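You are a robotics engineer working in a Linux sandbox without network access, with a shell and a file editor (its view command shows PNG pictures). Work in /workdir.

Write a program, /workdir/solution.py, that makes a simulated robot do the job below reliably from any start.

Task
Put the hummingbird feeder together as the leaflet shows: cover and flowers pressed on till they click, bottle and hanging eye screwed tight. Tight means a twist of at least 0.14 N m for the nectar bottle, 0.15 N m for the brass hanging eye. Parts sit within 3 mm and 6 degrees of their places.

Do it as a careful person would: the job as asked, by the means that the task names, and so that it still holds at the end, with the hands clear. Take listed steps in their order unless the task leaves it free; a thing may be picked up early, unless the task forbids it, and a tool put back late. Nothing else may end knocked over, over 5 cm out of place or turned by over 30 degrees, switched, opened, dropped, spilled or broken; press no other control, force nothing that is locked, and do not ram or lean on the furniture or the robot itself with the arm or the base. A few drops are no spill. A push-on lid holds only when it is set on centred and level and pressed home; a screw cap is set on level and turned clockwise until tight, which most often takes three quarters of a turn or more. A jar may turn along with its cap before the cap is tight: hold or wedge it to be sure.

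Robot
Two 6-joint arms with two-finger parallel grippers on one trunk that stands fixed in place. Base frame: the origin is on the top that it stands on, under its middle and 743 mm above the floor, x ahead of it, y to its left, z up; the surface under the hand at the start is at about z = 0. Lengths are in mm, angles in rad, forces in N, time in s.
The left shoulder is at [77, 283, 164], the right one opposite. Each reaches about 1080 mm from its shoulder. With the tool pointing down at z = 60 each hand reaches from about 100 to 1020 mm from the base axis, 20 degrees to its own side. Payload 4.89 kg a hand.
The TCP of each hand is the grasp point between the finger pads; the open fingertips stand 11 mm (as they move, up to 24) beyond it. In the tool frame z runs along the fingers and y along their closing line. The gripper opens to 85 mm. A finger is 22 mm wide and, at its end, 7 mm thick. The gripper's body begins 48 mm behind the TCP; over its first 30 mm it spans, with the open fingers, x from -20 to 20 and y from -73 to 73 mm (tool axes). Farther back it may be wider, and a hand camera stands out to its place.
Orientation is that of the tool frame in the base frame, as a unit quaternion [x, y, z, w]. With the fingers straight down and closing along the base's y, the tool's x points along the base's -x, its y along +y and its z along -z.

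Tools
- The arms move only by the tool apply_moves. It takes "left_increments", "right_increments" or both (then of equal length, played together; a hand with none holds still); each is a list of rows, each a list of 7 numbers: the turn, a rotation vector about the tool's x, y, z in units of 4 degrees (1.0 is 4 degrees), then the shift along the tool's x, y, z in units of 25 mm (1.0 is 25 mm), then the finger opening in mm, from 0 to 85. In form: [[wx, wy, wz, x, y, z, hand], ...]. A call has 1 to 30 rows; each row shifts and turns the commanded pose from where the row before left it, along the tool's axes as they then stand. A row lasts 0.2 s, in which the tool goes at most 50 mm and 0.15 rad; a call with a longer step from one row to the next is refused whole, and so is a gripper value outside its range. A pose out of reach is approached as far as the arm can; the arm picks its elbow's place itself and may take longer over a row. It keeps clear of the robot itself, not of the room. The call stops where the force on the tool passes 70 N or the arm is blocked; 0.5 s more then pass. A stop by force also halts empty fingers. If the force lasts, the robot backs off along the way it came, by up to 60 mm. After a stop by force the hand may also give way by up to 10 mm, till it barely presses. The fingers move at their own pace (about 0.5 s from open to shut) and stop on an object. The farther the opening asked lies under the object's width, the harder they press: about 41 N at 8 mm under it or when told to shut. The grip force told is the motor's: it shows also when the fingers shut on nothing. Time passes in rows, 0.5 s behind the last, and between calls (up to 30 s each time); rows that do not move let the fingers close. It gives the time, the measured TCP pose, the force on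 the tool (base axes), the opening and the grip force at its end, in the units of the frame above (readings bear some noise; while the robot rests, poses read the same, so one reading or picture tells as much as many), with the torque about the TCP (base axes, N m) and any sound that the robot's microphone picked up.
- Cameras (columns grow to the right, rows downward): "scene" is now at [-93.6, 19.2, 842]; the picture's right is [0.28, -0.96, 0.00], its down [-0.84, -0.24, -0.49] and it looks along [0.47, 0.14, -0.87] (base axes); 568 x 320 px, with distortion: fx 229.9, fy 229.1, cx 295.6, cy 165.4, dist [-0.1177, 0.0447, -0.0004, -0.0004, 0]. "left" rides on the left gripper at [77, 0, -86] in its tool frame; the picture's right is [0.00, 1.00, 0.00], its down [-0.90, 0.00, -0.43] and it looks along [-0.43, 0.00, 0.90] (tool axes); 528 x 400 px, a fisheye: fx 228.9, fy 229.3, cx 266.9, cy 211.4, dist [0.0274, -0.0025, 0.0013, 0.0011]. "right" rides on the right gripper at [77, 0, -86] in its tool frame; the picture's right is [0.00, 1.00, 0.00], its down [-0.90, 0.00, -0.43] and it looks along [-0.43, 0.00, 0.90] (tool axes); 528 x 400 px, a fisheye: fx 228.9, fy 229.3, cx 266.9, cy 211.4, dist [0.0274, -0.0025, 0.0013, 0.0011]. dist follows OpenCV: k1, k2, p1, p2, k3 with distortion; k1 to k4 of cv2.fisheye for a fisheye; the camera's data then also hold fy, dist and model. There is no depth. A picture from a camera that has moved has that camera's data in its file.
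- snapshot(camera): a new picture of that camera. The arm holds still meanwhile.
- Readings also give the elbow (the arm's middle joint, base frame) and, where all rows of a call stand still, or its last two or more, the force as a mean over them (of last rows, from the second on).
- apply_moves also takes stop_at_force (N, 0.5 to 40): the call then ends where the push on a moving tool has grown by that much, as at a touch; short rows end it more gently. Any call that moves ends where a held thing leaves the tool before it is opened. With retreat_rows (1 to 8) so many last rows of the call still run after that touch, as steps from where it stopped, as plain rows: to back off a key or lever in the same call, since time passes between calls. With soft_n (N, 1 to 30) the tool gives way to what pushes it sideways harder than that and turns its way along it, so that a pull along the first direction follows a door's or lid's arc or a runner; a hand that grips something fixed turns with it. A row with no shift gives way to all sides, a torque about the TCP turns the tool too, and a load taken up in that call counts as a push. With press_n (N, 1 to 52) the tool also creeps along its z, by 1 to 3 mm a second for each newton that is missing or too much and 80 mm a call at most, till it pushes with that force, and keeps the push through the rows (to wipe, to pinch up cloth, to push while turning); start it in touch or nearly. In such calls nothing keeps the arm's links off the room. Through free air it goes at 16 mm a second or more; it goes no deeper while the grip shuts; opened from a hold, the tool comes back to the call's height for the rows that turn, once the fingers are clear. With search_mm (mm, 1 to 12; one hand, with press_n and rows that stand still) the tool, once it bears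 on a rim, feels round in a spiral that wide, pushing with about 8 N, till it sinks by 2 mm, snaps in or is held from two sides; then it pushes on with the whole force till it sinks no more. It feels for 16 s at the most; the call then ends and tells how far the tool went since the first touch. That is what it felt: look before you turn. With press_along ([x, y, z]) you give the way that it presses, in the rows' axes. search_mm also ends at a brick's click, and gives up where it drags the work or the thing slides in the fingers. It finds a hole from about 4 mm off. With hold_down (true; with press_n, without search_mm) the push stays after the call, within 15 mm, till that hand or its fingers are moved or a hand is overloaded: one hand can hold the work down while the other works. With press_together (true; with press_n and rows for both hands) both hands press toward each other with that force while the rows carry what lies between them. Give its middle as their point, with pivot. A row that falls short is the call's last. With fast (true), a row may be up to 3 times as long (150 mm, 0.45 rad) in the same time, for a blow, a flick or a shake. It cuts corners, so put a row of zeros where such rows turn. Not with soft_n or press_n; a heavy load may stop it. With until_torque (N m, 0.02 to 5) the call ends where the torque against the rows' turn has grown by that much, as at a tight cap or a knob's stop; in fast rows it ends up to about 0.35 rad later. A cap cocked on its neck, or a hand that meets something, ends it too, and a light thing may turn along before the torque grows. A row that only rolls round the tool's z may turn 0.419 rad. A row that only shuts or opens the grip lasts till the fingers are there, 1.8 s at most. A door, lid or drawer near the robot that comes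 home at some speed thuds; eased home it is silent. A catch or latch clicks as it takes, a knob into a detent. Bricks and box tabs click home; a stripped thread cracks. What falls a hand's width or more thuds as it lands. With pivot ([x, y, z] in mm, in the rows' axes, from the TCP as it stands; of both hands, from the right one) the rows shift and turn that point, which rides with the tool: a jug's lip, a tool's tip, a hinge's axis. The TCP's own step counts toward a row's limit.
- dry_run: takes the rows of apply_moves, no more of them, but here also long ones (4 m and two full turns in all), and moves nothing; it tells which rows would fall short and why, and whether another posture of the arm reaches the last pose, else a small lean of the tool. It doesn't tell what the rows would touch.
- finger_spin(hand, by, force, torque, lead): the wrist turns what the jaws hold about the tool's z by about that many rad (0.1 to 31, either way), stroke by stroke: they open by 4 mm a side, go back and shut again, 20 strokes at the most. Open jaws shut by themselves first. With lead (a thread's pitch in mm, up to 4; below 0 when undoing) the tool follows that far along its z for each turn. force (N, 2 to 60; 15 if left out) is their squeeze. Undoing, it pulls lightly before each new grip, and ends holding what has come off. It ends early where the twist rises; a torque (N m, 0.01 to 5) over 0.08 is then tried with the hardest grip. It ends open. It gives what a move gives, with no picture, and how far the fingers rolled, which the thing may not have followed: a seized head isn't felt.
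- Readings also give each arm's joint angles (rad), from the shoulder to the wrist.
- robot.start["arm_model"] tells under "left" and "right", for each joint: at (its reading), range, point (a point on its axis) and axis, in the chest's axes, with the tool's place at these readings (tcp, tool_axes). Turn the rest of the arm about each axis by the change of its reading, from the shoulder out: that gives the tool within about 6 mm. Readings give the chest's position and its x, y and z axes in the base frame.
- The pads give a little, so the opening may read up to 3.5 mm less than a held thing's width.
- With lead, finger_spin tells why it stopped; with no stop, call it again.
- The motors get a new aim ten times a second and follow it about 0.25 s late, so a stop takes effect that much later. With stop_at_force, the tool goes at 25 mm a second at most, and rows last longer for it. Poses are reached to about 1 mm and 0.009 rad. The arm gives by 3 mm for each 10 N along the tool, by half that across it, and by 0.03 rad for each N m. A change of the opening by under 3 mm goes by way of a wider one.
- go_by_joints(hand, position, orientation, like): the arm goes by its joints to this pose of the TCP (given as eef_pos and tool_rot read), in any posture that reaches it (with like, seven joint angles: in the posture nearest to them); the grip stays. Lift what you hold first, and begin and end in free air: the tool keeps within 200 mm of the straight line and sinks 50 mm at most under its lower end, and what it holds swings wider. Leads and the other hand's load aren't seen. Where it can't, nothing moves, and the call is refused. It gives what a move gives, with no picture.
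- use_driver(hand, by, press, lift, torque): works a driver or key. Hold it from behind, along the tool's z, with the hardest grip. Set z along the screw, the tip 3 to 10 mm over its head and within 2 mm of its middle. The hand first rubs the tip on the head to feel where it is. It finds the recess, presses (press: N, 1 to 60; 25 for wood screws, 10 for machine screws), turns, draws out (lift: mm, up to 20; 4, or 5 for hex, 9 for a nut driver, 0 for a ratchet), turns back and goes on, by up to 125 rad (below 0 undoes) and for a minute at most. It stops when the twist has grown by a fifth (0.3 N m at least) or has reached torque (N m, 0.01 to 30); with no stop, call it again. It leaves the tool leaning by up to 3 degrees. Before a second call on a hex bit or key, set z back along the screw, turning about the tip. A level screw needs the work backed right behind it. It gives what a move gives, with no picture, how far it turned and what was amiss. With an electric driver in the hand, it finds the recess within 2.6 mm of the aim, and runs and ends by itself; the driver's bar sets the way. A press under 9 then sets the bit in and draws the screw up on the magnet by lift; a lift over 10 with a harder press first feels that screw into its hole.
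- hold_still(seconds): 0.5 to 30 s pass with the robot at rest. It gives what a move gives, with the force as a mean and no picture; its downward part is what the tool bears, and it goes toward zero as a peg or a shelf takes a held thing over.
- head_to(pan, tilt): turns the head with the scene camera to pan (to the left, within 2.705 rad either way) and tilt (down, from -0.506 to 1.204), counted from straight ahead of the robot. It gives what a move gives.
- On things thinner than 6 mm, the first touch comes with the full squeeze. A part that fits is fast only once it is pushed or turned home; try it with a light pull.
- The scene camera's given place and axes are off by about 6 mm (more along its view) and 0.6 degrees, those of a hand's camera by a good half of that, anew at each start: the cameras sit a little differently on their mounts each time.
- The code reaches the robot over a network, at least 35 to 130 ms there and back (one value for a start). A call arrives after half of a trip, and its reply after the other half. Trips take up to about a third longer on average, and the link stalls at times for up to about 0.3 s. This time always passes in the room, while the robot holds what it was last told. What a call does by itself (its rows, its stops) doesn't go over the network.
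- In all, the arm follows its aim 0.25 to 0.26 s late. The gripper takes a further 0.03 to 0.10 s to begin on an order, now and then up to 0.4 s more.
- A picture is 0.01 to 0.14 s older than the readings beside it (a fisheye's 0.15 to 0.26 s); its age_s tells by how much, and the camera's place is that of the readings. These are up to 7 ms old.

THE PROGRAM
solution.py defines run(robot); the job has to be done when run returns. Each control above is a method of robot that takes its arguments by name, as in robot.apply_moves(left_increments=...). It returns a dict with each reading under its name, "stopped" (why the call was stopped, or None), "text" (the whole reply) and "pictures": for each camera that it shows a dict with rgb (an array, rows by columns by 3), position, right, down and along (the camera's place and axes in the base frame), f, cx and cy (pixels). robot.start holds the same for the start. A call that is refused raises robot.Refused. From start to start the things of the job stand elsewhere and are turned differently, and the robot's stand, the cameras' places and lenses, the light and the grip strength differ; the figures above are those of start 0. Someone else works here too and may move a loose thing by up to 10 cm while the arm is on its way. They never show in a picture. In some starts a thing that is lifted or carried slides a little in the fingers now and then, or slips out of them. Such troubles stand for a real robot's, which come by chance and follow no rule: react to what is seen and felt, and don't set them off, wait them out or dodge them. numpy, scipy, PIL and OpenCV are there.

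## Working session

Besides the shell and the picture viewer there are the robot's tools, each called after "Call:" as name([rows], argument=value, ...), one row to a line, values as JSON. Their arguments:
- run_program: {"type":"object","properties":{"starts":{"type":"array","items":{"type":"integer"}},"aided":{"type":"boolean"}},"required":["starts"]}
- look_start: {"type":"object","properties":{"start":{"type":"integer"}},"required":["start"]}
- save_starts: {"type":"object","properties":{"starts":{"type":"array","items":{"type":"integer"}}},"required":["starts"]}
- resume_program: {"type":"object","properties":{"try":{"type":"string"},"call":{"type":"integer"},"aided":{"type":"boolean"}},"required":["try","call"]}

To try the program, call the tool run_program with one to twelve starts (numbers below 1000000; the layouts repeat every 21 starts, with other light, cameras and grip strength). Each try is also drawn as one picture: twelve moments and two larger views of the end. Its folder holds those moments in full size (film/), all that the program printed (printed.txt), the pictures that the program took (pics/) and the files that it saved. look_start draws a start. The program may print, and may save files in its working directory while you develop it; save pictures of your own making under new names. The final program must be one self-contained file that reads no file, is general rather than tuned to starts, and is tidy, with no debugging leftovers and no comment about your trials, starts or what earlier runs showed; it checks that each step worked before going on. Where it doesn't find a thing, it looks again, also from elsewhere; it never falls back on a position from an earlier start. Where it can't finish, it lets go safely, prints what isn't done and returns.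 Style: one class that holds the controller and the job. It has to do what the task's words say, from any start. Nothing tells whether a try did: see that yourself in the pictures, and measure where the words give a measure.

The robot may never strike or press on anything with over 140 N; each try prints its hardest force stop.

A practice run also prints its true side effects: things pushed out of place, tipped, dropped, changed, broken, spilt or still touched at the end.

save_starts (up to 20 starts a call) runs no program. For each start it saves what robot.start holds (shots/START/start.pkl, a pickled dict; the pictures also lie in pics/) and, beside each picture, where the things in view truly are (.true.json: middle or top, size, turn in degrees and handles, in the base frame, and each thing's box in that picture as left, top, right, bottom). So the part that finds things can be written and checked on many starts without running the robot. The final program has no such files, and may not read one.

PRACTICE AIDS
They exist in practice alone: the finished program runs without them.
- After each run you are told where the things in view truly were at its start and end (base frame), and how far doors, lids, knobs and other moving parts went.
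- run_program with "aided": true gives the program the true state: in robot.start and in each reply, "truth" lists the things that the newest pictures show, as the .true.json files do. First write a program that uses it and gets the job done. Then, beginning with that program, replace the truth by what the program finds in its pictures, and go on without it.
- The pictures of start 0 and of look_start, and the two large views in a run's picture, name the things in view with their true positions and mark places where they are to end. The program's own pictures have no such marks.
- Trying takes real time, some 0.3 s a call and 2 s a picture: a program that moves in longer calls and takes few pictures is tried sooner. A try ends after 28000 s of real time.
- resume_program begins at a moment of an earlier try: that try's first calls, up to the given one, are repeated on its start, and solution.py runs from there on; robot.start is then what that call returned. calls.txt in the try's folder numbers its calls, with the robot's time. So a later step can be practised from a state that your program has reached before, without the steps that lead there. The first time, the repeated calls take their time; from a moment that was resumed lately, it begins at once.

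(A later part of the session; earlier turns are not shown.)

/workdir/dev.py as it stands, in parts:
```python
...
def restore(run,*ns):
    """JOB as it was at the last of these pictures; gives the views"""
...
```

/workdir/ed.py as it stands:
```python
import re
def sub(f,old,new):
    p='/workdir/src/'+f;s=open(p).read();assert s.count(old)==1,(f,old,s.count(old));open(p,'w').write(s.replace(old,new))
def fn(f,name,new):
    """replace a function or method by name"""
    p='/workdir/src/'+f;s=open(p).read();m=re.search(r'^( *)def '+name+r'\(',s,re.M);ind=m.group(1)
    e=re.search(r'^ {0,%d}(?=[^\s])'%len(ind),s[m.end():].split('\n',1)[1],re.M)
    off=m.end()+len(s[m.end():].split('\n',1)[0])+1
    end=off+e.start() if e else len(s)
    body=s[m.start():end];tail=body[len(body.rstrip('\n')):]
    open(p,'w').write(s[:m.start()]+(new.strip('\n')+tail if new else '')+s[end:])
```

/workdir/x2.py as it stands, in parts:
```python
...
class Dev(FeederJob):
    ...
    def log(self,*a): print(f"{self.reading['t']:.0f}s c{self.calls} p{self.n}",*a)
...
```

Call:
run_program(starts=[0,7], aided=true)

```text
start 0: the program ran to its end; ended at 971 s after 489 calls; force stops 0; side effects: none; picture: runs/023_start0/film.png
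truly, at the start (base frame, mm): nectar dish middle [300.0, 100.0, 15.0], turned -178.0 degrees; copper rain roof middle [276.0, 480.0, 18.0], turned -10.0 degrees; ant moat cup middle [151.0, 200.0, 14.0], turned -59.0 degrees; feeder cover middle [296.0, 287.0, 14.0], turned -81.0 degrees; feeding flower middle [166.0, 84.0, 10.0], turned 171.0 degrees; feeding flower middle [379.0, -200.0, 10.0], turned -152.0 degrees; feeding flower middle [211.0, -217.0, 10.0], turned 135.0 degrees; feeding flower middle [172.0, 0.0, 10.0], turned 2.0 degrees; nectar bottle middle [524.0, -2.0, 96.0], turned 149.0 degrees; brass hanging eye middle [452.0, 306.0, 23.0], turned 78.0 degrees; leaflet middle [613.0, 370.0, 133.0], turned -98.0 degrees; drying block middle [305.0, -115.0, 10.0], turned -90.0 degrees
truly, at the end (base frame, mm): nectar dish middle [298.0, 97.0, 15.0], turned 122.0 degrees; copper rain roof middle [298.0, 97.0, 174.0], turned -19.0 degrees; ant moat cup middle [347.0, 277.0, 14.0], turned 135.0 degrees; feeder cover middle [298.0, 97.0, 37.0], turned -148.0 degrees; feeding flower middle [260.0, 72.0, 36.0], turned 83.0 degrees; feeding flower middle [323.0, 58.0, 36.0], turned -166.0 degrees; feeding flower middle [274.0, 136.0, 36.0], turned 93.0 degrees; feeding flower middle [337.0, 122.0, 36.0], turned -55.0 degrees; nectar bottle middle [298.0, 97.0, 130.0], turned -118.0 degrees; brass hanging eye middle [452.0, 306.0, 23.0], turned 78.0 degrees
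 p94 PUT cup (347.6 276.6 0.6) tilt1
854s c433 p95  rec cup 1 True (347.8 276.9 -0.0) tilt0 moved0.3 err(-0.2 -0.1 -0.0) t0
858s c435 p96  rec cup 2 True (347.9 277.0 -0.0) tilt0 moved0.1 err(-0.1 -0.0 -0.0) t0
870s c442 p96 GRIP cup right w46.3 lean0 roll0.0 (0.5 0.0 11.2)
877s c445 p97  held cup shift (0.1 0.3 -0.3) deg (0.1 -1.0 0.0) err(-0.7 -0.6 -0.3) t0
877s c445 p97  feeder False (298.3 97.4) moved0.0 err(0.3 0.4 -0.6) t0 dyaw0 rod(297.6 96.4)
880s c447 p98  held cup shift (0.1 -0.0 -0.3) deg (0.0 0.0 -0.0) err(-0.7 0.2 0.3) t1
880s c447 p98  feeder False (298.3 97.4) moved0.0 err(0.3 0.4 -0.6) t0 dyaw0 rod(297.6 96.4)
884s c449 p99  held cup shift (0.2 -0.1 0.3) deg (-0.0 0.0 -0.0) err(-0.2 0.0 -0.2) t1
884s c449 p99  feeder False (298.3 97.4) moved0.0 err(0.3 0.4 -0.6) t0 dyaw0 rod(297.6 96.4)
887s c451 p100  held cup shift (0.1 0.1 -0.1) deg (0.0 -0.1 0.0) err(-0.9 -0.5 0.4) t1
887s c451 p100  feeder False (298.3 97.4) moved0.0 err(0.3 0.4 -0.6) t0 dyaw0 rod(297.6 96.4)
Trying again: the feeder is not to be seen
890s c453 p101  held cup shift (-0.1 -0.1 0.0) deg (-0.0 0.0 -0.0) err(-0.9 -0.5 0.5) t1
902s c457 p101   low f2.5 (347.4 276.4 0.6) stop (-0.5 -0.1 1.6)
905s c459 p101 PUT cup (347.4 276.4 0.6) tilt0
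911s c462 p102  rec cup 1 True (347.7 276.9 -0.0) tilt0 moved0.5 err(-0.3 -0.1 -0.0) t0
914s c464 p103  rec cup 2 True (347.5 276.7 -0.0) tilt0 moved0.2 err(-0.5 -0.3 -0.0) t0
924s c469 p103 GRIP cup right w46.6 lean0 roll-1.0 (0.2 0.0 10.2)
935s c473 p104  held cup shift (0.3 0.2 -3.8) deg (0.1 -1.1 0.0) err(-0.8 -0.3 0.2) t0
935s c473 p104  feeder False (298.3 97.4) moved0.0 err(0.3 0.4 -0.6) t0 dyaw0 rod(297.6 96.4)
939s c475 p105  held cup shift (0.0 0.3 -0.4) deg (0.1 0.1 0.0) err(-0.7 -0.1 0.1) t1
939s c475 p105  feeder False (298.3 97.4) moved0.0 err(0.3 0.4 -0.6) t0 dyaw0 rod(297.6 96.4)
943s c477 p106  held cup shift (-0.1 -0.3 -0.4) deg (-0.1 -0.0 -0.0) err(-1.0 -0.5 0.7) t1
943s c477 p106  feeder False (298.3 97.4) moved0.0 err(0.3 0.4 -0.6) t0 dyaw0 rod(297.6 96.4)
947s c479 p107  held cup shift (0.1 -0.1 0.5) deg (0.0 -0.1 0.0) err(-0.2 0.0 -0.4) t1
947s c479 p107  feeder False (298.3 97.4) moved0.0 err(0.3 0.4 -0.6) t0 dyaw0 rod(297.6 96.4)
Trying again: the feeder is not to be seen
950s c481 p108  held cup shift (-0.1 0.1 0.0) deg (0.1 0.0 0.0) err(-0.2 0.1 -0.4) t1
961s c485 p108   low f2.5 (346.9 276.6 0.6) stop (0.1 0.5 -0.3)
964s c487 p108 PUT cup (346.9 276.6 0.6) tilt0
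Not done: still to go on: ant moat cup, hanging eye

start 7: the program ran to its end; ended at 2606 s after 1141 calls; force stops 0; side effects: none; picture: runs/023_start7/film.png
truly, at the start (base frame, mm): nectar dish middle [306.0, 135.0, 15.0], turned -90.0 degrees; copper rain roof middle [287.0, 653.0, 18.0], turned -161.0 degrees; ant moat cup middle [109.0, 294.0, 14.0], turned 174.0 degrees; feeder cover middle [327.0, 356.0, 14.0], turned -4.0 degrees; feeding flower middle [287.0, -183.0, 10.0], turned 178.0 degrees; feeding flower middle [389.0, -67.0, 12.0], turned 56.0 degrees; feeding flower middle [380.0, -156.0, 9.0], turned 31.0 degrees; feeding flower middle [425.0, 9.0, 10.0], turned -106.0 degrees; nectar bottle middle [186.0, -37.0, 96.0], turned -21.0 degrees; brass hanging eye middle [351.0, 499.0, 23.0], turned 60.0 degrees; leaflet middle [564.0, 377.0, 133.0], turned -77.0 degrees; drying block middle [305.0, -65.0, 10.0], turned -90.0 degrees
truly, at the end (base frame, mm): nectar dish middle [311.0, 137.0, 15.0], turned -98.0 degrees; copper rain roof middle [310.0, 137.0, 174.0], turned 90.0 degrees; ant moat cup middle [155.0, 293.0, 14.0], turned 165.0 degrees; feeder cover middle [311.0, 138.0, 37.0], turned -29.0 degrees; feeding flower middle [270.0, 160.0, 36.0], turned 164.0 degrees; feeding flower middle [288.0, 97.0, 36.0], turned 105.0 degrees; feeding flower middle [333.0, 178.0, 36.0], turned 58.0 degrees; feeding flower middle [351.0, 115.0, 36.0], turned -131.0 degrees; nectar bottle middle [311.0, 138.0, 130.0], turned 16.0 degrees; brass hanging eye middle [351.0, 499.0, 23.0], turned 60.0 degrees
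 -0.9) stop (0.2 0.1 1.4)
2438s c1049 p215 PUT cup (153.1 291.7 -0.9) tilt0
Trying again: the ant moat cup does not stay upright
2441s c1051 p216  rec cup 1 True (153.6 292.1 -0.0) tilt0 moved0.6 err(-0.4 0.1 -0.0) t0
2444s c1053 p217  rec cup 2 True (153.6 292.1 -0.0) tilt0 moved0.1 err(-0.4 0.1 -0.0) t0
2453s c1057 p217 GRIP cup right w46.5 lean23 roll-0.2 (-0.3 0.0 14.7)
2455s c1059 p218  held cup shift (0.5 0.1 0.5) deg (-0.1 -0.3 0.0) err(0.2 -0.2 -1.2) t0
2465s c1063 p218   low f2.5 (154.1 293.1 -0.7) stop (-0.5 0.8 -0.1)
2468s c1065 p218 PUT cup (154.1 293.1 -0.7) tilt0
2471s c1067 p219  rec cup 1 True (154.3 293.3 0.0) tilt0 moved0.3 err(0.3 0.3 0.0) t0
2474s c1069 p220  rec cup 2 True (154.2 293.5 -0.0) tilt0 moved0.2 err(0.2 0.5 -0.0) t0
2484s c1074 p220 GRIP cup right w46.3 lean23 roll-0.2 (0.4 0.0 15.1)
2486s c1076 p221  held cup shift (0.5 0.3 0.8) deg (-0.1 -0.3 0.0) err(0.5 0.7 -0.7) t0
2495s c1080 p221   low f2.5 (155.2 292.0 -0.9) stop (-1.2 -0.5 -0.2)
2499s c1082 p221 PUT cup (155.2 292.0 -0.9) tilt0
2501s c1084 p222  rec cup 1 True (154.8 291.8 -0.0) tilt0 moved0.5 err(-0.2 0.8 -0.0) t0
2505s c1086 p223  rec cup 2 True (154.7 291.8 -0.0) tilt0 moved0.1 err(-0.3 0.8 -0.0) t0
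2513s c1089 p223 GRIP cup right w46.5 lean23 roll-0.2 (0.1 0.0 14.2)
2515s c1091 p224  held cup shift (0.2 0.3 1.4) deg (0.0 -0.4 -0.0) err(-0.4 0.9 -1.7) t0
2526s c1097 p224   low f2.5 (153.1 292.7 -1.3) stop (-0.8 -0.2 -0.1)
2530s c1099 p224 PUT cup (153.1 292.7 -1.3) tilt0
2532s c1101 p225  rec cup 1 True (153.5 293.0 0.0) tilt0 moved0.5 err(0.5 1.0 0.0) t0
2535s c1103 p226  rec cup 2 True (153.4 292.9 -0.0) tilt0 moved0.2 err(0.4 0.9 -0.0) t0
2545s c1107 p226 GRIP cup right w46.7 lean23 roll-0.2 (0.3 0.0 13.9)
2547s c1109 p227  held cup shift (0.5 0.3 1.1) deg (-0.1 -0.4 0.0) err(-0.0 1.1 -1.1) t0
2559s c1116 p227   low f2.5 (153.6 294.1 -0.9) stop (1.0 -0.3 -0.3)
2562s c1118 p227 PUT cup (153.6 294.1 -0.9) tilt0
2565s c1120 p228  rec cup 1 True (153.5 294.0 -0.0) tilt0 moved0.2 err(0.5 -0.0 -0.0) t0
2568s c1122 p229  rec cup 2 True (153.4 293.8 -0.0) tilt0 moved0.2 err(0.4 -0.2 -0.0) t0
2579s c1127 p229 GRIP cup right w46.4 lean23 roll-0.2 (-0.3 0.0 14.6)
2580s c1129 p230  held cup shift (0.4 0.2 0.7) deg (-0.1 -0.1 0.1) err(-0.1 -0.3 -1.2) t0
2593s c1136 p230   low f2.5 (154.9 292.9 -1.0) stop (-0.3 -0.3 1.0)
2596s c1138 p230 PUT cup (154.9 292.9 -1.0) tilt0
Trying again: the ant moat cup does not stay upright
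Not done: still to go on: ant moat cup, hanging eye
```

```bash
cd /workdir
grep -n "INSPECT\|Trying\|CAL\|SURVEY\|PUT\|STOP" runs/023_start0/printed.txt | head -24 | cut -c1-150; sed -n '/GRIP bottle/,/GRIP cup/p' runs/023_start0/printed.txt | cut -c1-130 | head -90
```

```text
1:54s c23 p10 SURVEY [] cov(295,285) blo(304,-118) roo(274,477) dis(302,98) lea(622,374 y-98) cup(148,198) bot(529,-9) flo(163,80) flo(170,-5) flo(377
6:96s c32 p14 CAL right (0.5 2.8 8.9) (-1.4 0.5 -1.7) err(0.1 -0.2 -0.0) t0 dyaw0
17:141s c57 p18 INSPECT cover 0.11264304120507873 err(-0.4 -0.1 -0.6) t0 dyaw0 real252
30:193s c88 p22 INSPECT flower 1.011367725533102 err(-0.6 0.1 -0.8) t0 real328
41:232s c108 p26 INSPECT flower 0.29731525923309476 err(-0.0 1.3 -0.7) t0 real392
52:276s c130 p30 INSPECT flower 0.035819688928302895 err(-0.2 -0.1 -0.7) t0 real459
57:299s c139 p34 CAL left (0.5 0.2 1.5) (-0.4 1.3 2.9) err(-0.6 -0.4 -0.0) t0 dyaw0
70:348s c166 p38 INSPECT flower 0.5339819929686342 err(-0.4 0.3 -0.8) t0 real550
97:460s c222 p42 INSPECT bottle -1.4173182490472556 err(0.0 -0.5 -0.0) t0 real724
100:Trying again: the rain roof is no longer where it was
103:Trying again: the rain roof is no longer where it was
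106:Trying again: the rain roof is no longer where it was
109:Trying again: the rain roof is no longer where it was
112:Trying again: the rain roof is no longer where it was
118:525s c264 p55 PUT roof (299.0 316.8 -0.6) tilt0
129:570s c286 p59 INSPECT roof -0.5012984434217174 err(0.0 -0.1 -0.6) t0 real883
141:Trying again: the feeder is not to be seen
144:630s c318 p66 PUT cup (344.9 276.5 0.4) tilt0
156:Trying again: the feeder is not to be seen
159:679s c346 p73 PUT cup (347.1 275.9 0.4) tilt0
171:Trying again: the feeder is not to be seen
174:729s c372 p80 PUT cup (347.3 275.5 1.2) tilt0
186:Trying again: the feeder is not to be seen
189:792s c402 p87 PUT cup (345.7 276.8 -5.0) tilt0
368s c177 p40 GRIP bottle right w23.8 lean0 roll0.0 (-0.3 0.0 20.7)
378s c181 p41  held bottle shift (-0.5 0.1 3.5) deg (0.0 0.9 -0.0) err(-3.0 -1.3 -4.0) t1
378s c181 p41  feeder True (299.2 98.6) moved0.5 err(-0.8 -0.4 -0.6) t0 dyaw-0
380s c182 p41 FEEL bottle (299.2 98.6 34.0)
388s c186 p41   low f2.5 (299.4 99.2 40.6)  (1.2 -0.3 -1.5)
395s c187 p41   tw 5.24 roll-1.04 T0.05 (297.8 94.5 36.4) (-2.4 -3.0 2.6) 
399s c188 p41   tw 1.66 roll-2.69 T-0.01 (297.7 100.3 35.0) (-1.0 2.0 2.8) 
416s c196 p41   tw 5.40 roll-0.83 T0.02 (298.5 95.2 33.4) (-1.1 -1.0 2.3) 
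420s c197 p41   tw 1.87 roll-2.69 T-0.01 (297.5 99.5 32.8) (-1.3 2.5 4.7) 
437s c205 p41   tw 5.39 roll-0.21 T-0.05 (299.5 96.7 30.7) (1.5 2.0 0.2) stop
439s c206 p41   tw 0.15 roll-0.35 T0.18 (298.0 96.0 30.3) (-1.3 -1.0 5.3) 
440s c207 p41   tw 0.07 roll-0.43 T0.22 (298.9 96.1 30.3) (0.8 -1.1 7.2) 
441s c208 p41   tw 0.00 roll-0.43 T0.18 (298.9 96.1 30.3) (-1.1 -1.6 7.6) 
443s c209 p41   tw 0.00 roll-0.43 T0.15 (298.8 96.2 30.3) (-0.9 1.2 4.4) 
444s c210 p41   tw 0.00 roll-0.43 T0.15 (298.9 96.1 30.3) (0.1 -0.7 7.2) 
446s c211 p41   tw 0.08 roll-0.51 T0.21 (298.8 96.1 30.2) (-0.3 -1.0 5.3) 
447s c212 p41   tw 0.00 roll-0.51 T0.21 (298.8 96.1 30.2) (0.1 -1.1 7.5) 
448s c213 p41   tw 0.00 roll-0.51 T0.20 (298.8 96.1 30.2) (-0.2 -0.6 4.2) 
449s c214 p41   tw 0.00 roll-0.51 T0.14 (298.8 96.1 30.2) (-1.0 -1.0 7.7) 
450s c215 p41   tw 0.06 roll-0.56 T0.29 (298.8 96.1 30.2) (-0.3 -0.8 5.8) 
452s c216 p41   tw 0.00 roll-0.56 T0.23 (298.8 96.1 30.2) (-0.7 -1.2 6.8) 
453s c217 p41   tw 0.00 roll-0.56 T0.20 (298.8 96.2 30.2) (-0.1 -1.7 8.2) 
454s c218 p41   tw 0.00 roll-0.57 T0.15 (298.8 96.2 30.2) (-0.3 0.1 7.3) 
460s c222 p42  feeder True (298.0 96.5) moved2.5 err(0.0 -0.5 -0.6) t0 dyaw0 rod(298.0 96.5)
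460s c222 p42 INSPECT bottle -1.4173182490472556 err(0.0 -0.5 -0.0) t0 real724
466s c224 p43  rec roof 1 True (275.8 480.3 -0.0) tilt0 moved2.6 err(-0.2 0.3 -0.7) t0
470s c227 p44  rec roof 2 False (275.8 480.3 -0.0) tilt0 moved0.0 err(-0.2 0.3 -0.7) t0
Trying again: the rain roof is no longer where it was
473s c229 p45  rec roof 1 True (275.9 480.0 -0.0) tilt0 moved0.3 err(-0.1 0.0 -0.7) t0
476s c231 p46  rec roof 2 False (275.9 480.0 -0.0) tilt0 moved0.0 err(-0.1 0.0 -0.7) t0
Trying again: the rain roof is no longer where it was
478s c233 p47  rec roof 1 True (275.6 479.6 -0.0) tilt0 moved0.5 err(-0.4 -0.4 -0.7) t0
481s c235 p48  rec roof 2 False (275.6 479.6 -0.0) tilt0 moved0.0 err(-0.4 -0.4 -0.7) t0
Trying again: the rain roof is no longer where it was
484s c237 p49  rec roof 1 True (275.9 480.0 -0.0) tilt0 moved0.5 err(-0.1 -0.0 -0.7) t0
486s c239 p50  rec roof 2 False (275.9 480.0 -0.0) tilt0 moved0.0 err(-0.1 -0.0 -0.7) t0
Trying again: the rain roof is no longer where it was
489s c241 p51  rec roof 1 True (276.1 479.9 -0.0) tilt0 moved0.2 err(0.1 -0.1 -0.7) t0
492s c243 p52  rec roof 2 False (276.1 479.9 -0.0) tilt0 moved0.0 err(0.1 -0.1 -0.7) t0
Trying again: the rain roof is no longer where it was
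495s c245 p53  rec roof 1 True (275.5 479.3 -0.0) tilt0 moved0.9 err(-0.5 -0.7 -0.7) t0
498s c247 p54  rec roof 2 True (275.8 479.7 -0.0) tilt0 moved0.5 err(-0.2 -0.3 -0.7) t0
508s c253 p54 GRIP roof right w24.5 lean11 roll0.7 (-0.1 0.0 21.1)
510s c255 p55  held roof shift (-0.7 0.2 0.8) deg (0.2 0.2 -0.0) err(-0.9 0.5 -0.7) t0
522s c262 p55   low f2.5 (299.0 316.8 -0.6) stop (0.9 0.1 -0.2)
525s c264 p55 PUT roof (299.0 316.8 -0.6) tilt0
527s c266 p56  rec roof 1 True (298.8 315.7 -0.0) tilt0 moved1.1 err(-0.2 -0.3 -0.7) t0
530s c268 p57  rec roof 2 True (299.1 315.9 -0.0) tilt0 moved0.4 err(0.1 -0.1 -0.7) t0
537s c271 p57 GRIP roof right w25.7 lean0 roll0.2 (0.6 0.0 18.8)
545s c275 p58  held roof shift (-0.5 0.2 1.2) deg (-0.2 0.0 -0.0) err(0.1 0.3 -1.0) t0
545s c275 p58  feeder True (298.4 97.2) moved0.8 err(0.4 0.2 -0.6) t0 dyaw0 rod(298.1 96.7)
548s c276 p58 FEEL roof (298.1 96.7 156.0)
556s c280 p58   low f2.5 (298.5 96.6 199.0)  (0.3 1.5 -0.9)
560s c281 p58   low f3.0 (297.3 97.1 160.1)  (1.1 -0.1 -0.7)
564s c282 p58   low f4.0 (298.1 97.1 155.1) stop (-1.0 -0.9 -0.2)
570s c286 p59  feeder True (298.3 97.4) moved0.2 err(0.3 0.4 -0.6) t0 dyaw0 rod(297.6 96.4)
570s c286 p59 INSPECT roof -0.5012984434217174 err(0.0 -0.1 -0.6) t0 real883
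577s c289 p60  rec cup 1 True (149.8 199.8 -0.0) tilt0 moved2.6 err(-1.2 -0.2 -0.0) t0
584s c293 p61  rec cup 2 True (150.1 199.6 -0.0) tilt0 moved0.4 err(-0.9 -0.4 -0.0) t0
593s c298 p61 GRIP cup right w46.3 lean0 roll0.1 (0.4 0.0 11.4)
```

```bash
cd /workdir; sed -n '1,/GRIP cup/p' runs/023_start7/printed.txt | grep -v "FEEL\|held flower" | cut -c1-125 | sed 's/ True / T /; s/moved/m/; s/ t0//' | awk 'NR>5' | head -150
```

```text
93s c32 p14 CAL right (-2.7 0.6 -2.4) (-1.6 4.9 -1.4) err(-0.7 1.0 0.0) dyaw0
103s c35 p15  rec cover 1 T (327.2 356.3 0.0) tilt0 m2.1 err(0.2 0.3 -0.6) dyaw0
106s c38 p16  rec cover 2 T (327.1 356.5 0.0) tilt0 m0.3 err(0.1 0.5 -0.6) dyaw0
116s c43 p16 GRIP cover right w39.3 lean0 roll-0.0 (-0.0 0.0 15.2)
120s c46 p17  held cover shift (0.2 0.2 0.5) deg (-0.1 -0.3 0.2) err(-0.5 0.4 -0.6) dyaw0
120s c46 p17  feeder T (306.3 136.3) m1.0 err(0.3 1.3 0.0) dyaw0
128s c49 p17   low f2.5 (306.6 136.5 24.1) stop (-1.2 0.0 0.1)
130s c50 p17 HEARD ['snap']
130s c50 p17   low f4.0 (306.5 136.1 23.0) stop (-0.2 0.3 -1.1)
136s c54 p18  feeder T (306.4 136.2) m0.2 err(-0.6 0.2 -0.6) dyaw0
136s c54 p18 INSPECT cover 0.07629988091463957 err(-0.6 0.2 -0.6) dyaw0 real241
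138s c56 p19  rec flower 1 T (425.7 9.7 0.0) tilt0 m1.8 err(0.7 0.7 0.3)
143s c59 p20  rec flower 2 T (425.3 9.4 0.0) tilt0 m0.5 err(0.3 0.4 0.3)
151s c62 p20 GRIP flower right w27.4 lean0 roll-0.1 (-0.1 0.0 20.4)
156s c65 p21  feeder T (307.3 135.3) m1.3 err(0.3 -0.7 -0.6) dyaw0
164s c69 p21   low f2.5 (354.2 135.8 34.4) stop (-0.5 0.2 1.5)
169s c72 p21   low f2.5 (352.0 136.0 28.1)  (0.3 0.5 -0.1)
171s c73 p21 HEARD ['snap']
171s c73 p21   low f4.0 (352.7 136.5 25.6) stop (-0.5 -0.6 0.5)
177s c77 p22  feeder T (306.4 136.3) m1.3 err(-0.6 0.3 -0.6) dyaw0
177s c77 p22 INSPECT flower 0.951835674866718 err(-0.6 0.6 -0.7) real305
180s c79 p23  rec flower 1 T (380.1 -61.4 12.3) tilt87 m11.1 err(-0.3 -0.1 0.8) t86
185s c81 p24  rec flower 2 T (380.4 -61.4 12.3) tilt87 m0.3 err(-0.2 -0.3 0.8) t86
192s c84 p25  rec flower 3 T (380.4 -61.5 12.3) tilt87 m0.1 err(-0.2 -0.3 0.8) t86
202s c89 p25 GRIP flower right w27.4 lean44 roll-0.7 (0.5 0.0 19.2)
219s c98 p26   low f2.5 (438.1 5.3 1.0) stop (-0.8 -0.8 0.8)
222s c100 p26 PUT flower (438.1 5.3 1.0) tilt0
224s c102 p27  rec flower 1 T (439.8 5.7 0.0) tilt0 m1.7 err(1.8 0.7 0.3)
228s c104 p28  rec flower 2 T (438.2 5.1 0.0) tilt0 m1.7 err(0.2 0.1 0.3)
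238s c109 p28 GRIP flower right w27.4 lean0 roll-0.1 (0.0 0.0 18.8)
242s c112 p29  feeder T (306.7 135.9) m0.5 err(-0.3 -0.1 -0.6) dyaw1
251s c116 p29   low f2.5 (306.2 90.4 27.2)  (-0.4 -0.4 -0.4)
253s c117 p29 HEARD ['snap']
253s c117 p29   low f4.0 (306.3 90.8 25.6) stop (0.0 -1.5 -1.7)
258s c121 p30  feeder T (306.4 136.8) m1.0 err(0.4 0.8 -0.6) dyaw0
258s c121 p30 INSPECT flower 0.6182139119083203 err(0.7 0.8 -0.8) real430
262s c123 p31  rec flower 1 T (373.1 -152.0 3.1) tilt51 m9.0 err(-0.3 -0.4 0.6) t51
267s c125 p32  rec flower 2 T (373.2 -151.9 3.1) tilt51 m0.1 err(-0.4 -0.5 0.6) t51
271s c128 p33  rec flower 3 T (373.1 -151.8 3.1) tilt51 m0.1 err(-0.5 -0.5 0.6) t51
283s c135 p33 GRIP flower right w27.4 lean25 roll-0.7 (-0.5 0.0 19.2)
296s c142 p34   low f2.5 (462.7 -18.3 -0.3) stop (-0.1 0.2 0.5)
300s c144 p34 PUT flower (462.7 -18.3 -0.3) tilt0
302s c146 p35  rec flower 1 T (462.2 -17.7 0.0) tilt0 m0.7 err(1.2 0.3 0.3)
305s c148 p36  rec flower 2 T (461.7 -18.1 -0.0) tilt0 m0.6 err(0.7 -0.1 0.2)
314s c152 p36 GRIP flower right w27.5 lean0 roll-0.0 (-0.3 0.0 19.2)
319s c155 p37  feeder T (307.1 136.8) m0.7 err(1.1 0.8 -0.6) dyaw0
328s c159 p37   low f2.5 (306.4 182.3 28.8)  (-0.1 -0.2 0.3)
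331s c160 p37 HEARD ['snap']
331s c160 p37   low f4.0 (305.8 182.6 25.2) stop (0.9 -0.7 -1.6)
336s c164 p38  feeder T (305.6 135.6) m1.9 err(-0.4 -0.4 -0.6) dyaw0
336s c164 p38 INSPECT flower 0.5919788918510065 err(-0.6 -0.4 -0.7) real534
342s c166 p39  rec flower 1 T (287.7 -182.9 -0.0) tilt0 m0.7 err(0.7 0.1 0.2)
348s c169 p40  rec flower 2 T (286.9 -182.7 -0.0) tilt0 m0.8 err(-0.1 0.3 0.2)
356s c172 p40 GRIP flower right w27.8 lean0 roll0.7 (0.0 0.0 18.9)
364s c175 p41  feeder T (305.8 136.2) m0.6 err(-0.2 0.2 -0.6) dyaw0
372s c178 p41   low f2.5 (259.8 137.2 32.4) stop (-0.8 -0.9 -0.7)
376s c181 p41   low f2.5 (260.0 135.5 32.1) stop (-0.5 1.3 -0.2)
380s c184 p41   low f2.5 (259.0 136.1 32.5) stop (1.5 0.3 0.1)
383s c187 p41   low f2.5 (261.2 134.4 34.2) stop (1.1 0.3 0.4)
388s c190 p41   low f2.5 (258.5 136.5 28.4) stop (0.6 -1.6 0.1)
391s c191 p41 HEARD ['snap']
391s c191 p41   low f4.0 (257.8 136.0 25.5) stop (0.0 -2.5 0.1)
392s c192 p41 HEARD ['pop']
396s c195 p42  feeder T (310.8 136.8) m5.0 err(-0.2 -0.2 -0.6) dyaw1
396s c195 p42 INSPECT flower 2.5329855292698156 err(-0.2 -0.6 -1.8) real605
Trying again: the feeding flower is not home yet
400s c198 p43  feeder T (311.0 137.6) m0.8 err(-0.0 0.6 -0.6) dyaw0
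410s c203 p43 GRIP flower right w27.7 lean0 roll-0.5 (-0.1 0.0 19.3)
411s c204 p43 HEARD ['snap']
411s c204 p43   low f4.0 (265.4 136.8 26.3) stop (0.1 0.7 0.1)
416s c208 p44  feeder T (310.8 137.0) m0.6 err(-0.2 0.0 -0.6) dyaw0
416s c208 p44 INSPECT flower 0.46959560903854936 err(-0.2 -0.1 -0.8) real633
422s c210 p45  rec bottle 1 T (193.2 -28.4 0.0) tilt0 m8.4 err(7.2 8.6 0.0)
426s c213 p46  rec bottle 2 T (188.1 -34.9 -0.0) tilt0 m8.2 err(2.1 2.1 -0.0)
436s c219 p46 GRIP bottle right w23.3 lean0 roll-0.1 (0.4 0.0 20.6)
Trying again: the nectar bottle slipped out of the fingers
670s c264 p65 SURVEY ['bottle'] dis(311,137) cov(311,137) flo(357,137) flo(311,91) flo(311,183) flo(265,137) lea(569,381 y-77
Trying again: the nectar bottle had to be searched for
961s c319 p89 SURVEY ['bottle'] dis(311,137) cov(311,137) flo(357,137) flo(311,91) flo(311,183) flo(265,137) lea(569,381 y-77
Trying again: no nectar bottle was found
1053s c338 p97 HEARD ['thud']
1053s c338 p97 STOP stopped in row 8 (right hand): the held thing left the tool; the commanded pose is now the measured one
Trying again: the right arm was held up on its way
1120s c361 p107 SURVEY [] dis(311,137) cov(311,137) flo(357,137) flo(311,91) flo(311,183) flo(265,137) lea(569,381 y-77) blo(
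1156s c364 p108  rec bottle 1 False (400.4 53.6 27.5) tilt90 m0.0 err(3.2 5.5 1.5) t90
1160s c366 p109  rec bottle 1 False (400.4 53.6 27.5) tilt90 m0.0 err(3.2 5.5 1.5) t90
1165s c368 p110  rec bottle 1 T (403.2 47.1 27.5) tilt90 m7.0 err(2.0 1.0 1.5) t90
1170s c370 p111  rec bottle 2 T (400.4 48.1 27.5) tilt90 m3.0 err(3.0 0.1 1.5) t90
1175s c373 p112  rec bottle 3 T (398.9 49.3 27.5) tilt90 m1.9 err(-0.9 2.5 1.5) t90
1184s c378 p112 GRIP bottle right w51.6 lean34 roll0.2 (-0.1 0.0 8.7)
1186s c380 p113  held bottle shift (-0.9 0.2 2.9) deg (0.1 -1.5 -0.1) err(0.7 2.1 -1.9) t90
1201s c387 p113   low f2.5 (501.0 26.9 5.3) stop (0.6 -0.5 0.6)
1205s c389 p113 PUT bottle (501.0 26.9 5.3) tilt1
1207s c391 p114  rec bottle 1 T (504.1 30.3 -0.0) tilt0 m4.6 err(2.1 2.3 -0.0)
1211s c394 p115  rec bottle 2 T (503.8 30.2 -0.0) tilt0 m0.3 err(1.8 2.2 -0.0)
1221s c399 p115 GRIP bottle right w23.3 lean0 roll-0.1 (-0.2 0.0 20.6)
1231s c403 p116  held bottle shift (-0.4 0.0 4.2) deg (0.4 1.2 -0.0) err(-3.3 -0.3 -4.6)
1231s c403 p116  feeder T (310.1 137.4) m0.8 err(-0.9 0.4 -0.6) dyaw0
1240s c407 p116   low f2.5 (311.1 137.1 41.1)  (-1.0 -1.8 -1.0)
1247s c408 p116   tw 5.18 roll-1.06 T-0.01 (311.9 138.4 34.6) (1.0 -1.3 1.0) 
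1251s c409 p116   tw 1.64 roll-2.70 T0.00 (311.7 140.1 33.8) (-1.9 1.9 2.2) 
1259s c413 p116 HEARD ['pop']
1266s c414 p116   tw 5.41 roll-0.83 T0.03 (310.7 138.2 32.2) (1.7 1.0 2.9) 
1270s c415 p116   tw 1.87 roll-2.70 T0.00 (309.2 138.0 30.5) (-0.1 -1.5 3.1) 
1285s c423 p116   tw 5.41 roll0.55 T-0.01 (312.8 139.1 30.9) (-0.1 1.3 0.2) stop
1287s c424 p116   tw 0.15 roll0.40 T0.16 (312.9 139.4 30.1) (2.0 1.5 5.7) 
1289s c425 p116   tw 0.11 roll0.29 T0.10 (313.9 138.5 30.1) (1.2 2.3 5.6) 
1290s c426 p116   tw 0.15 roll0.14 T0.18 (313.6 137.9 29.9) (1.1 0.3 6.2) 
1292s c427 p116   tw 0.07 roll0.07 T0.13 (314.0 138.3 29.7) (2.7 -0.8 7.1) 
1294s c428 p116   tw 0.15 roll-0.08 T0.22 (313.8 137.0 29.3) (-0.7 -0.4 7.1) 
1295s c429 p116   tw 0.00 roll-0.08 T0.15 (313.8 137.4 29.3) (1.0 -0.3 9.2) 
1296s c430 p116   tw 0.00 roll-0.08 T0.20 (313.8 137.4 29.3) (1.5 -0.9 9.0) 
1298s c431 p116   tw 0.00 roll-0.08 T0.15 (313.8 137.4 29.3) (2.3 -0.2 9.9) 
1299s c432 p116   tw 0.07 roll-0.16 T0.28 (312.9 136.3 29.2) (-2.1 -0.8 7.4) 
1300s c433 p116   tw 0.00 roll-0.16 T0.19 (312.9 136.3 29.2) (-0.7 -0.8 10.5) 
1302s c434 p116   tw 0.00 roll-0.16 T0.15 (312.9 136.3 29.2) (-1.3 -0.2 10.0) 
1303s c435 p116   tw 0.00 roll-0.16 T0.16 (312.9 136.3 29.2) (-0.4 -0.7 10.4) 
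1304s c436 p116   tw 0.05 roll-0.20 T0.18 (312.3 136.6 29.1) (-0.6 -1.4 9.9) 
1306s c437 p116   tw 0.07 roll-0.29 T0.16 (312.4 136.1 29.0) (-3.1 -0.8 10.1) 
1307s c438 p116   tw 0.11 roll-0.39 T0.34 (312.2 137.2 28.9) (-0.1 -0.6 11.3) 
1309s c439 p116   tw 0.00 roll-0.39 T0.27 (312.2 137.3 28.9) (0.1 -0.8 9.6) 
1310s c440 p116   tw 0.00 roll-0.39 T0.21 (312.3 136.9 28.9) (0.1 -1.6 10.4) 
1311s c441 p116   tw 0.00 roll-0.39 T0.22 (312.3 136.9 28.9) (-1.1 -0.4 9.8) 
1313s c442 p116   low f8.0 (312.4 137.2 28.9) stop (0.9 -0.6 2.1)
1319s c446 p117  feeder T (310.7 137.5) m0.5 err(-0.3 -0.5 -0.6) dyaw0 rod(310.7 137.5)
1319s c446 p117 INSPECT bottle -0.9917700676797381 err(-0.3 -0.5 -0.0) real3281
1329s c449 p118  feeder T (308.6 137.7) m2.0 err(-2.4 -0.3 -0.6) dyaw0 rod(308.8 136.8)
1334s c451 p119  feeder T (310.2 138.5) m1.8 err(-0.8 0.5 -0.6) dyaw-0 rod(312.2 138.5)
1338s c453 p120  feeder T (310.6 137.5) m1.0 err(-0.4 -0.5 -0.6) dyaw-0 rod(312.4 135.2)
1342s c455 p121  feeder T (309.5 137.1) m1.2 err(-1.5 -0.9 -0.6) dyaw0 rod(309.3 134.5)
1342s c455 p121 CAL left (-0.7 -1.4 -1.0) (-1.7 -0.0 -1.0) err(-1.4 0.8 0.0) dyaw-21
1354s c458 p122  rec roof 1 T (286.4 654.6 -0.0) tilt0 m4.2 err(-0.6 1.6 -0.7)
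1358s c461 p123  rec roof 2 T (286.5 654.4 -0.0) tilt0 m0.2 err(-0.5 1.4 -0.7)
1366s c466 p123 GRIP roof left w25.7 lean0 roll0.1 (-0.1 0.0 18.9)
1379s c470 p124  held roof shift (0.8 -0.3 1.7) deg (0.1 0.1 -0.0) err(-0.5 -0.4 -1.5)
1379s c470 p124  feeder T (309.6 137.0) m0.8 err(-1.4 -1.0 -0.6) dyaw-0 rod(309.4 137.3)
1390s c474 p124   low f2.5 (310.0 137.0 198.5)  (0.2 0.0 -0.7)
1394s c475 p124   low f3.0 (310.5 136.8 162.5)  (0.7 -0.3 -0.4)
1398s c476 p124   low f4.0 (310.3 136.8 154.5) stop (0.3 -0.3 0.6)
1404s c480 p125  feeder T (309.9 137.4) m0.5 err(-1.1 -0.6 -0.6) dyaw-0 rod(309.5 137.7)
1404s c480 p125 INSPECT roof -0.7087407843192182 err(-0.3 0.6 -0.6) real3408
1420s c484 p126  rec cup 1 T (109.0 295.0 0.0) tilt0 m2.4 err(0.0 1.0 0.0)
1427s c488 p127  rec cup 2 T (108.9 295.1 -0.0) tilt0 m0.2 err(-0.1 1.1 -0.0)
1438s c494 p127 GRIP cup right w47.6 lean23 roll0.3 (0.1 0.0 14.1)
```

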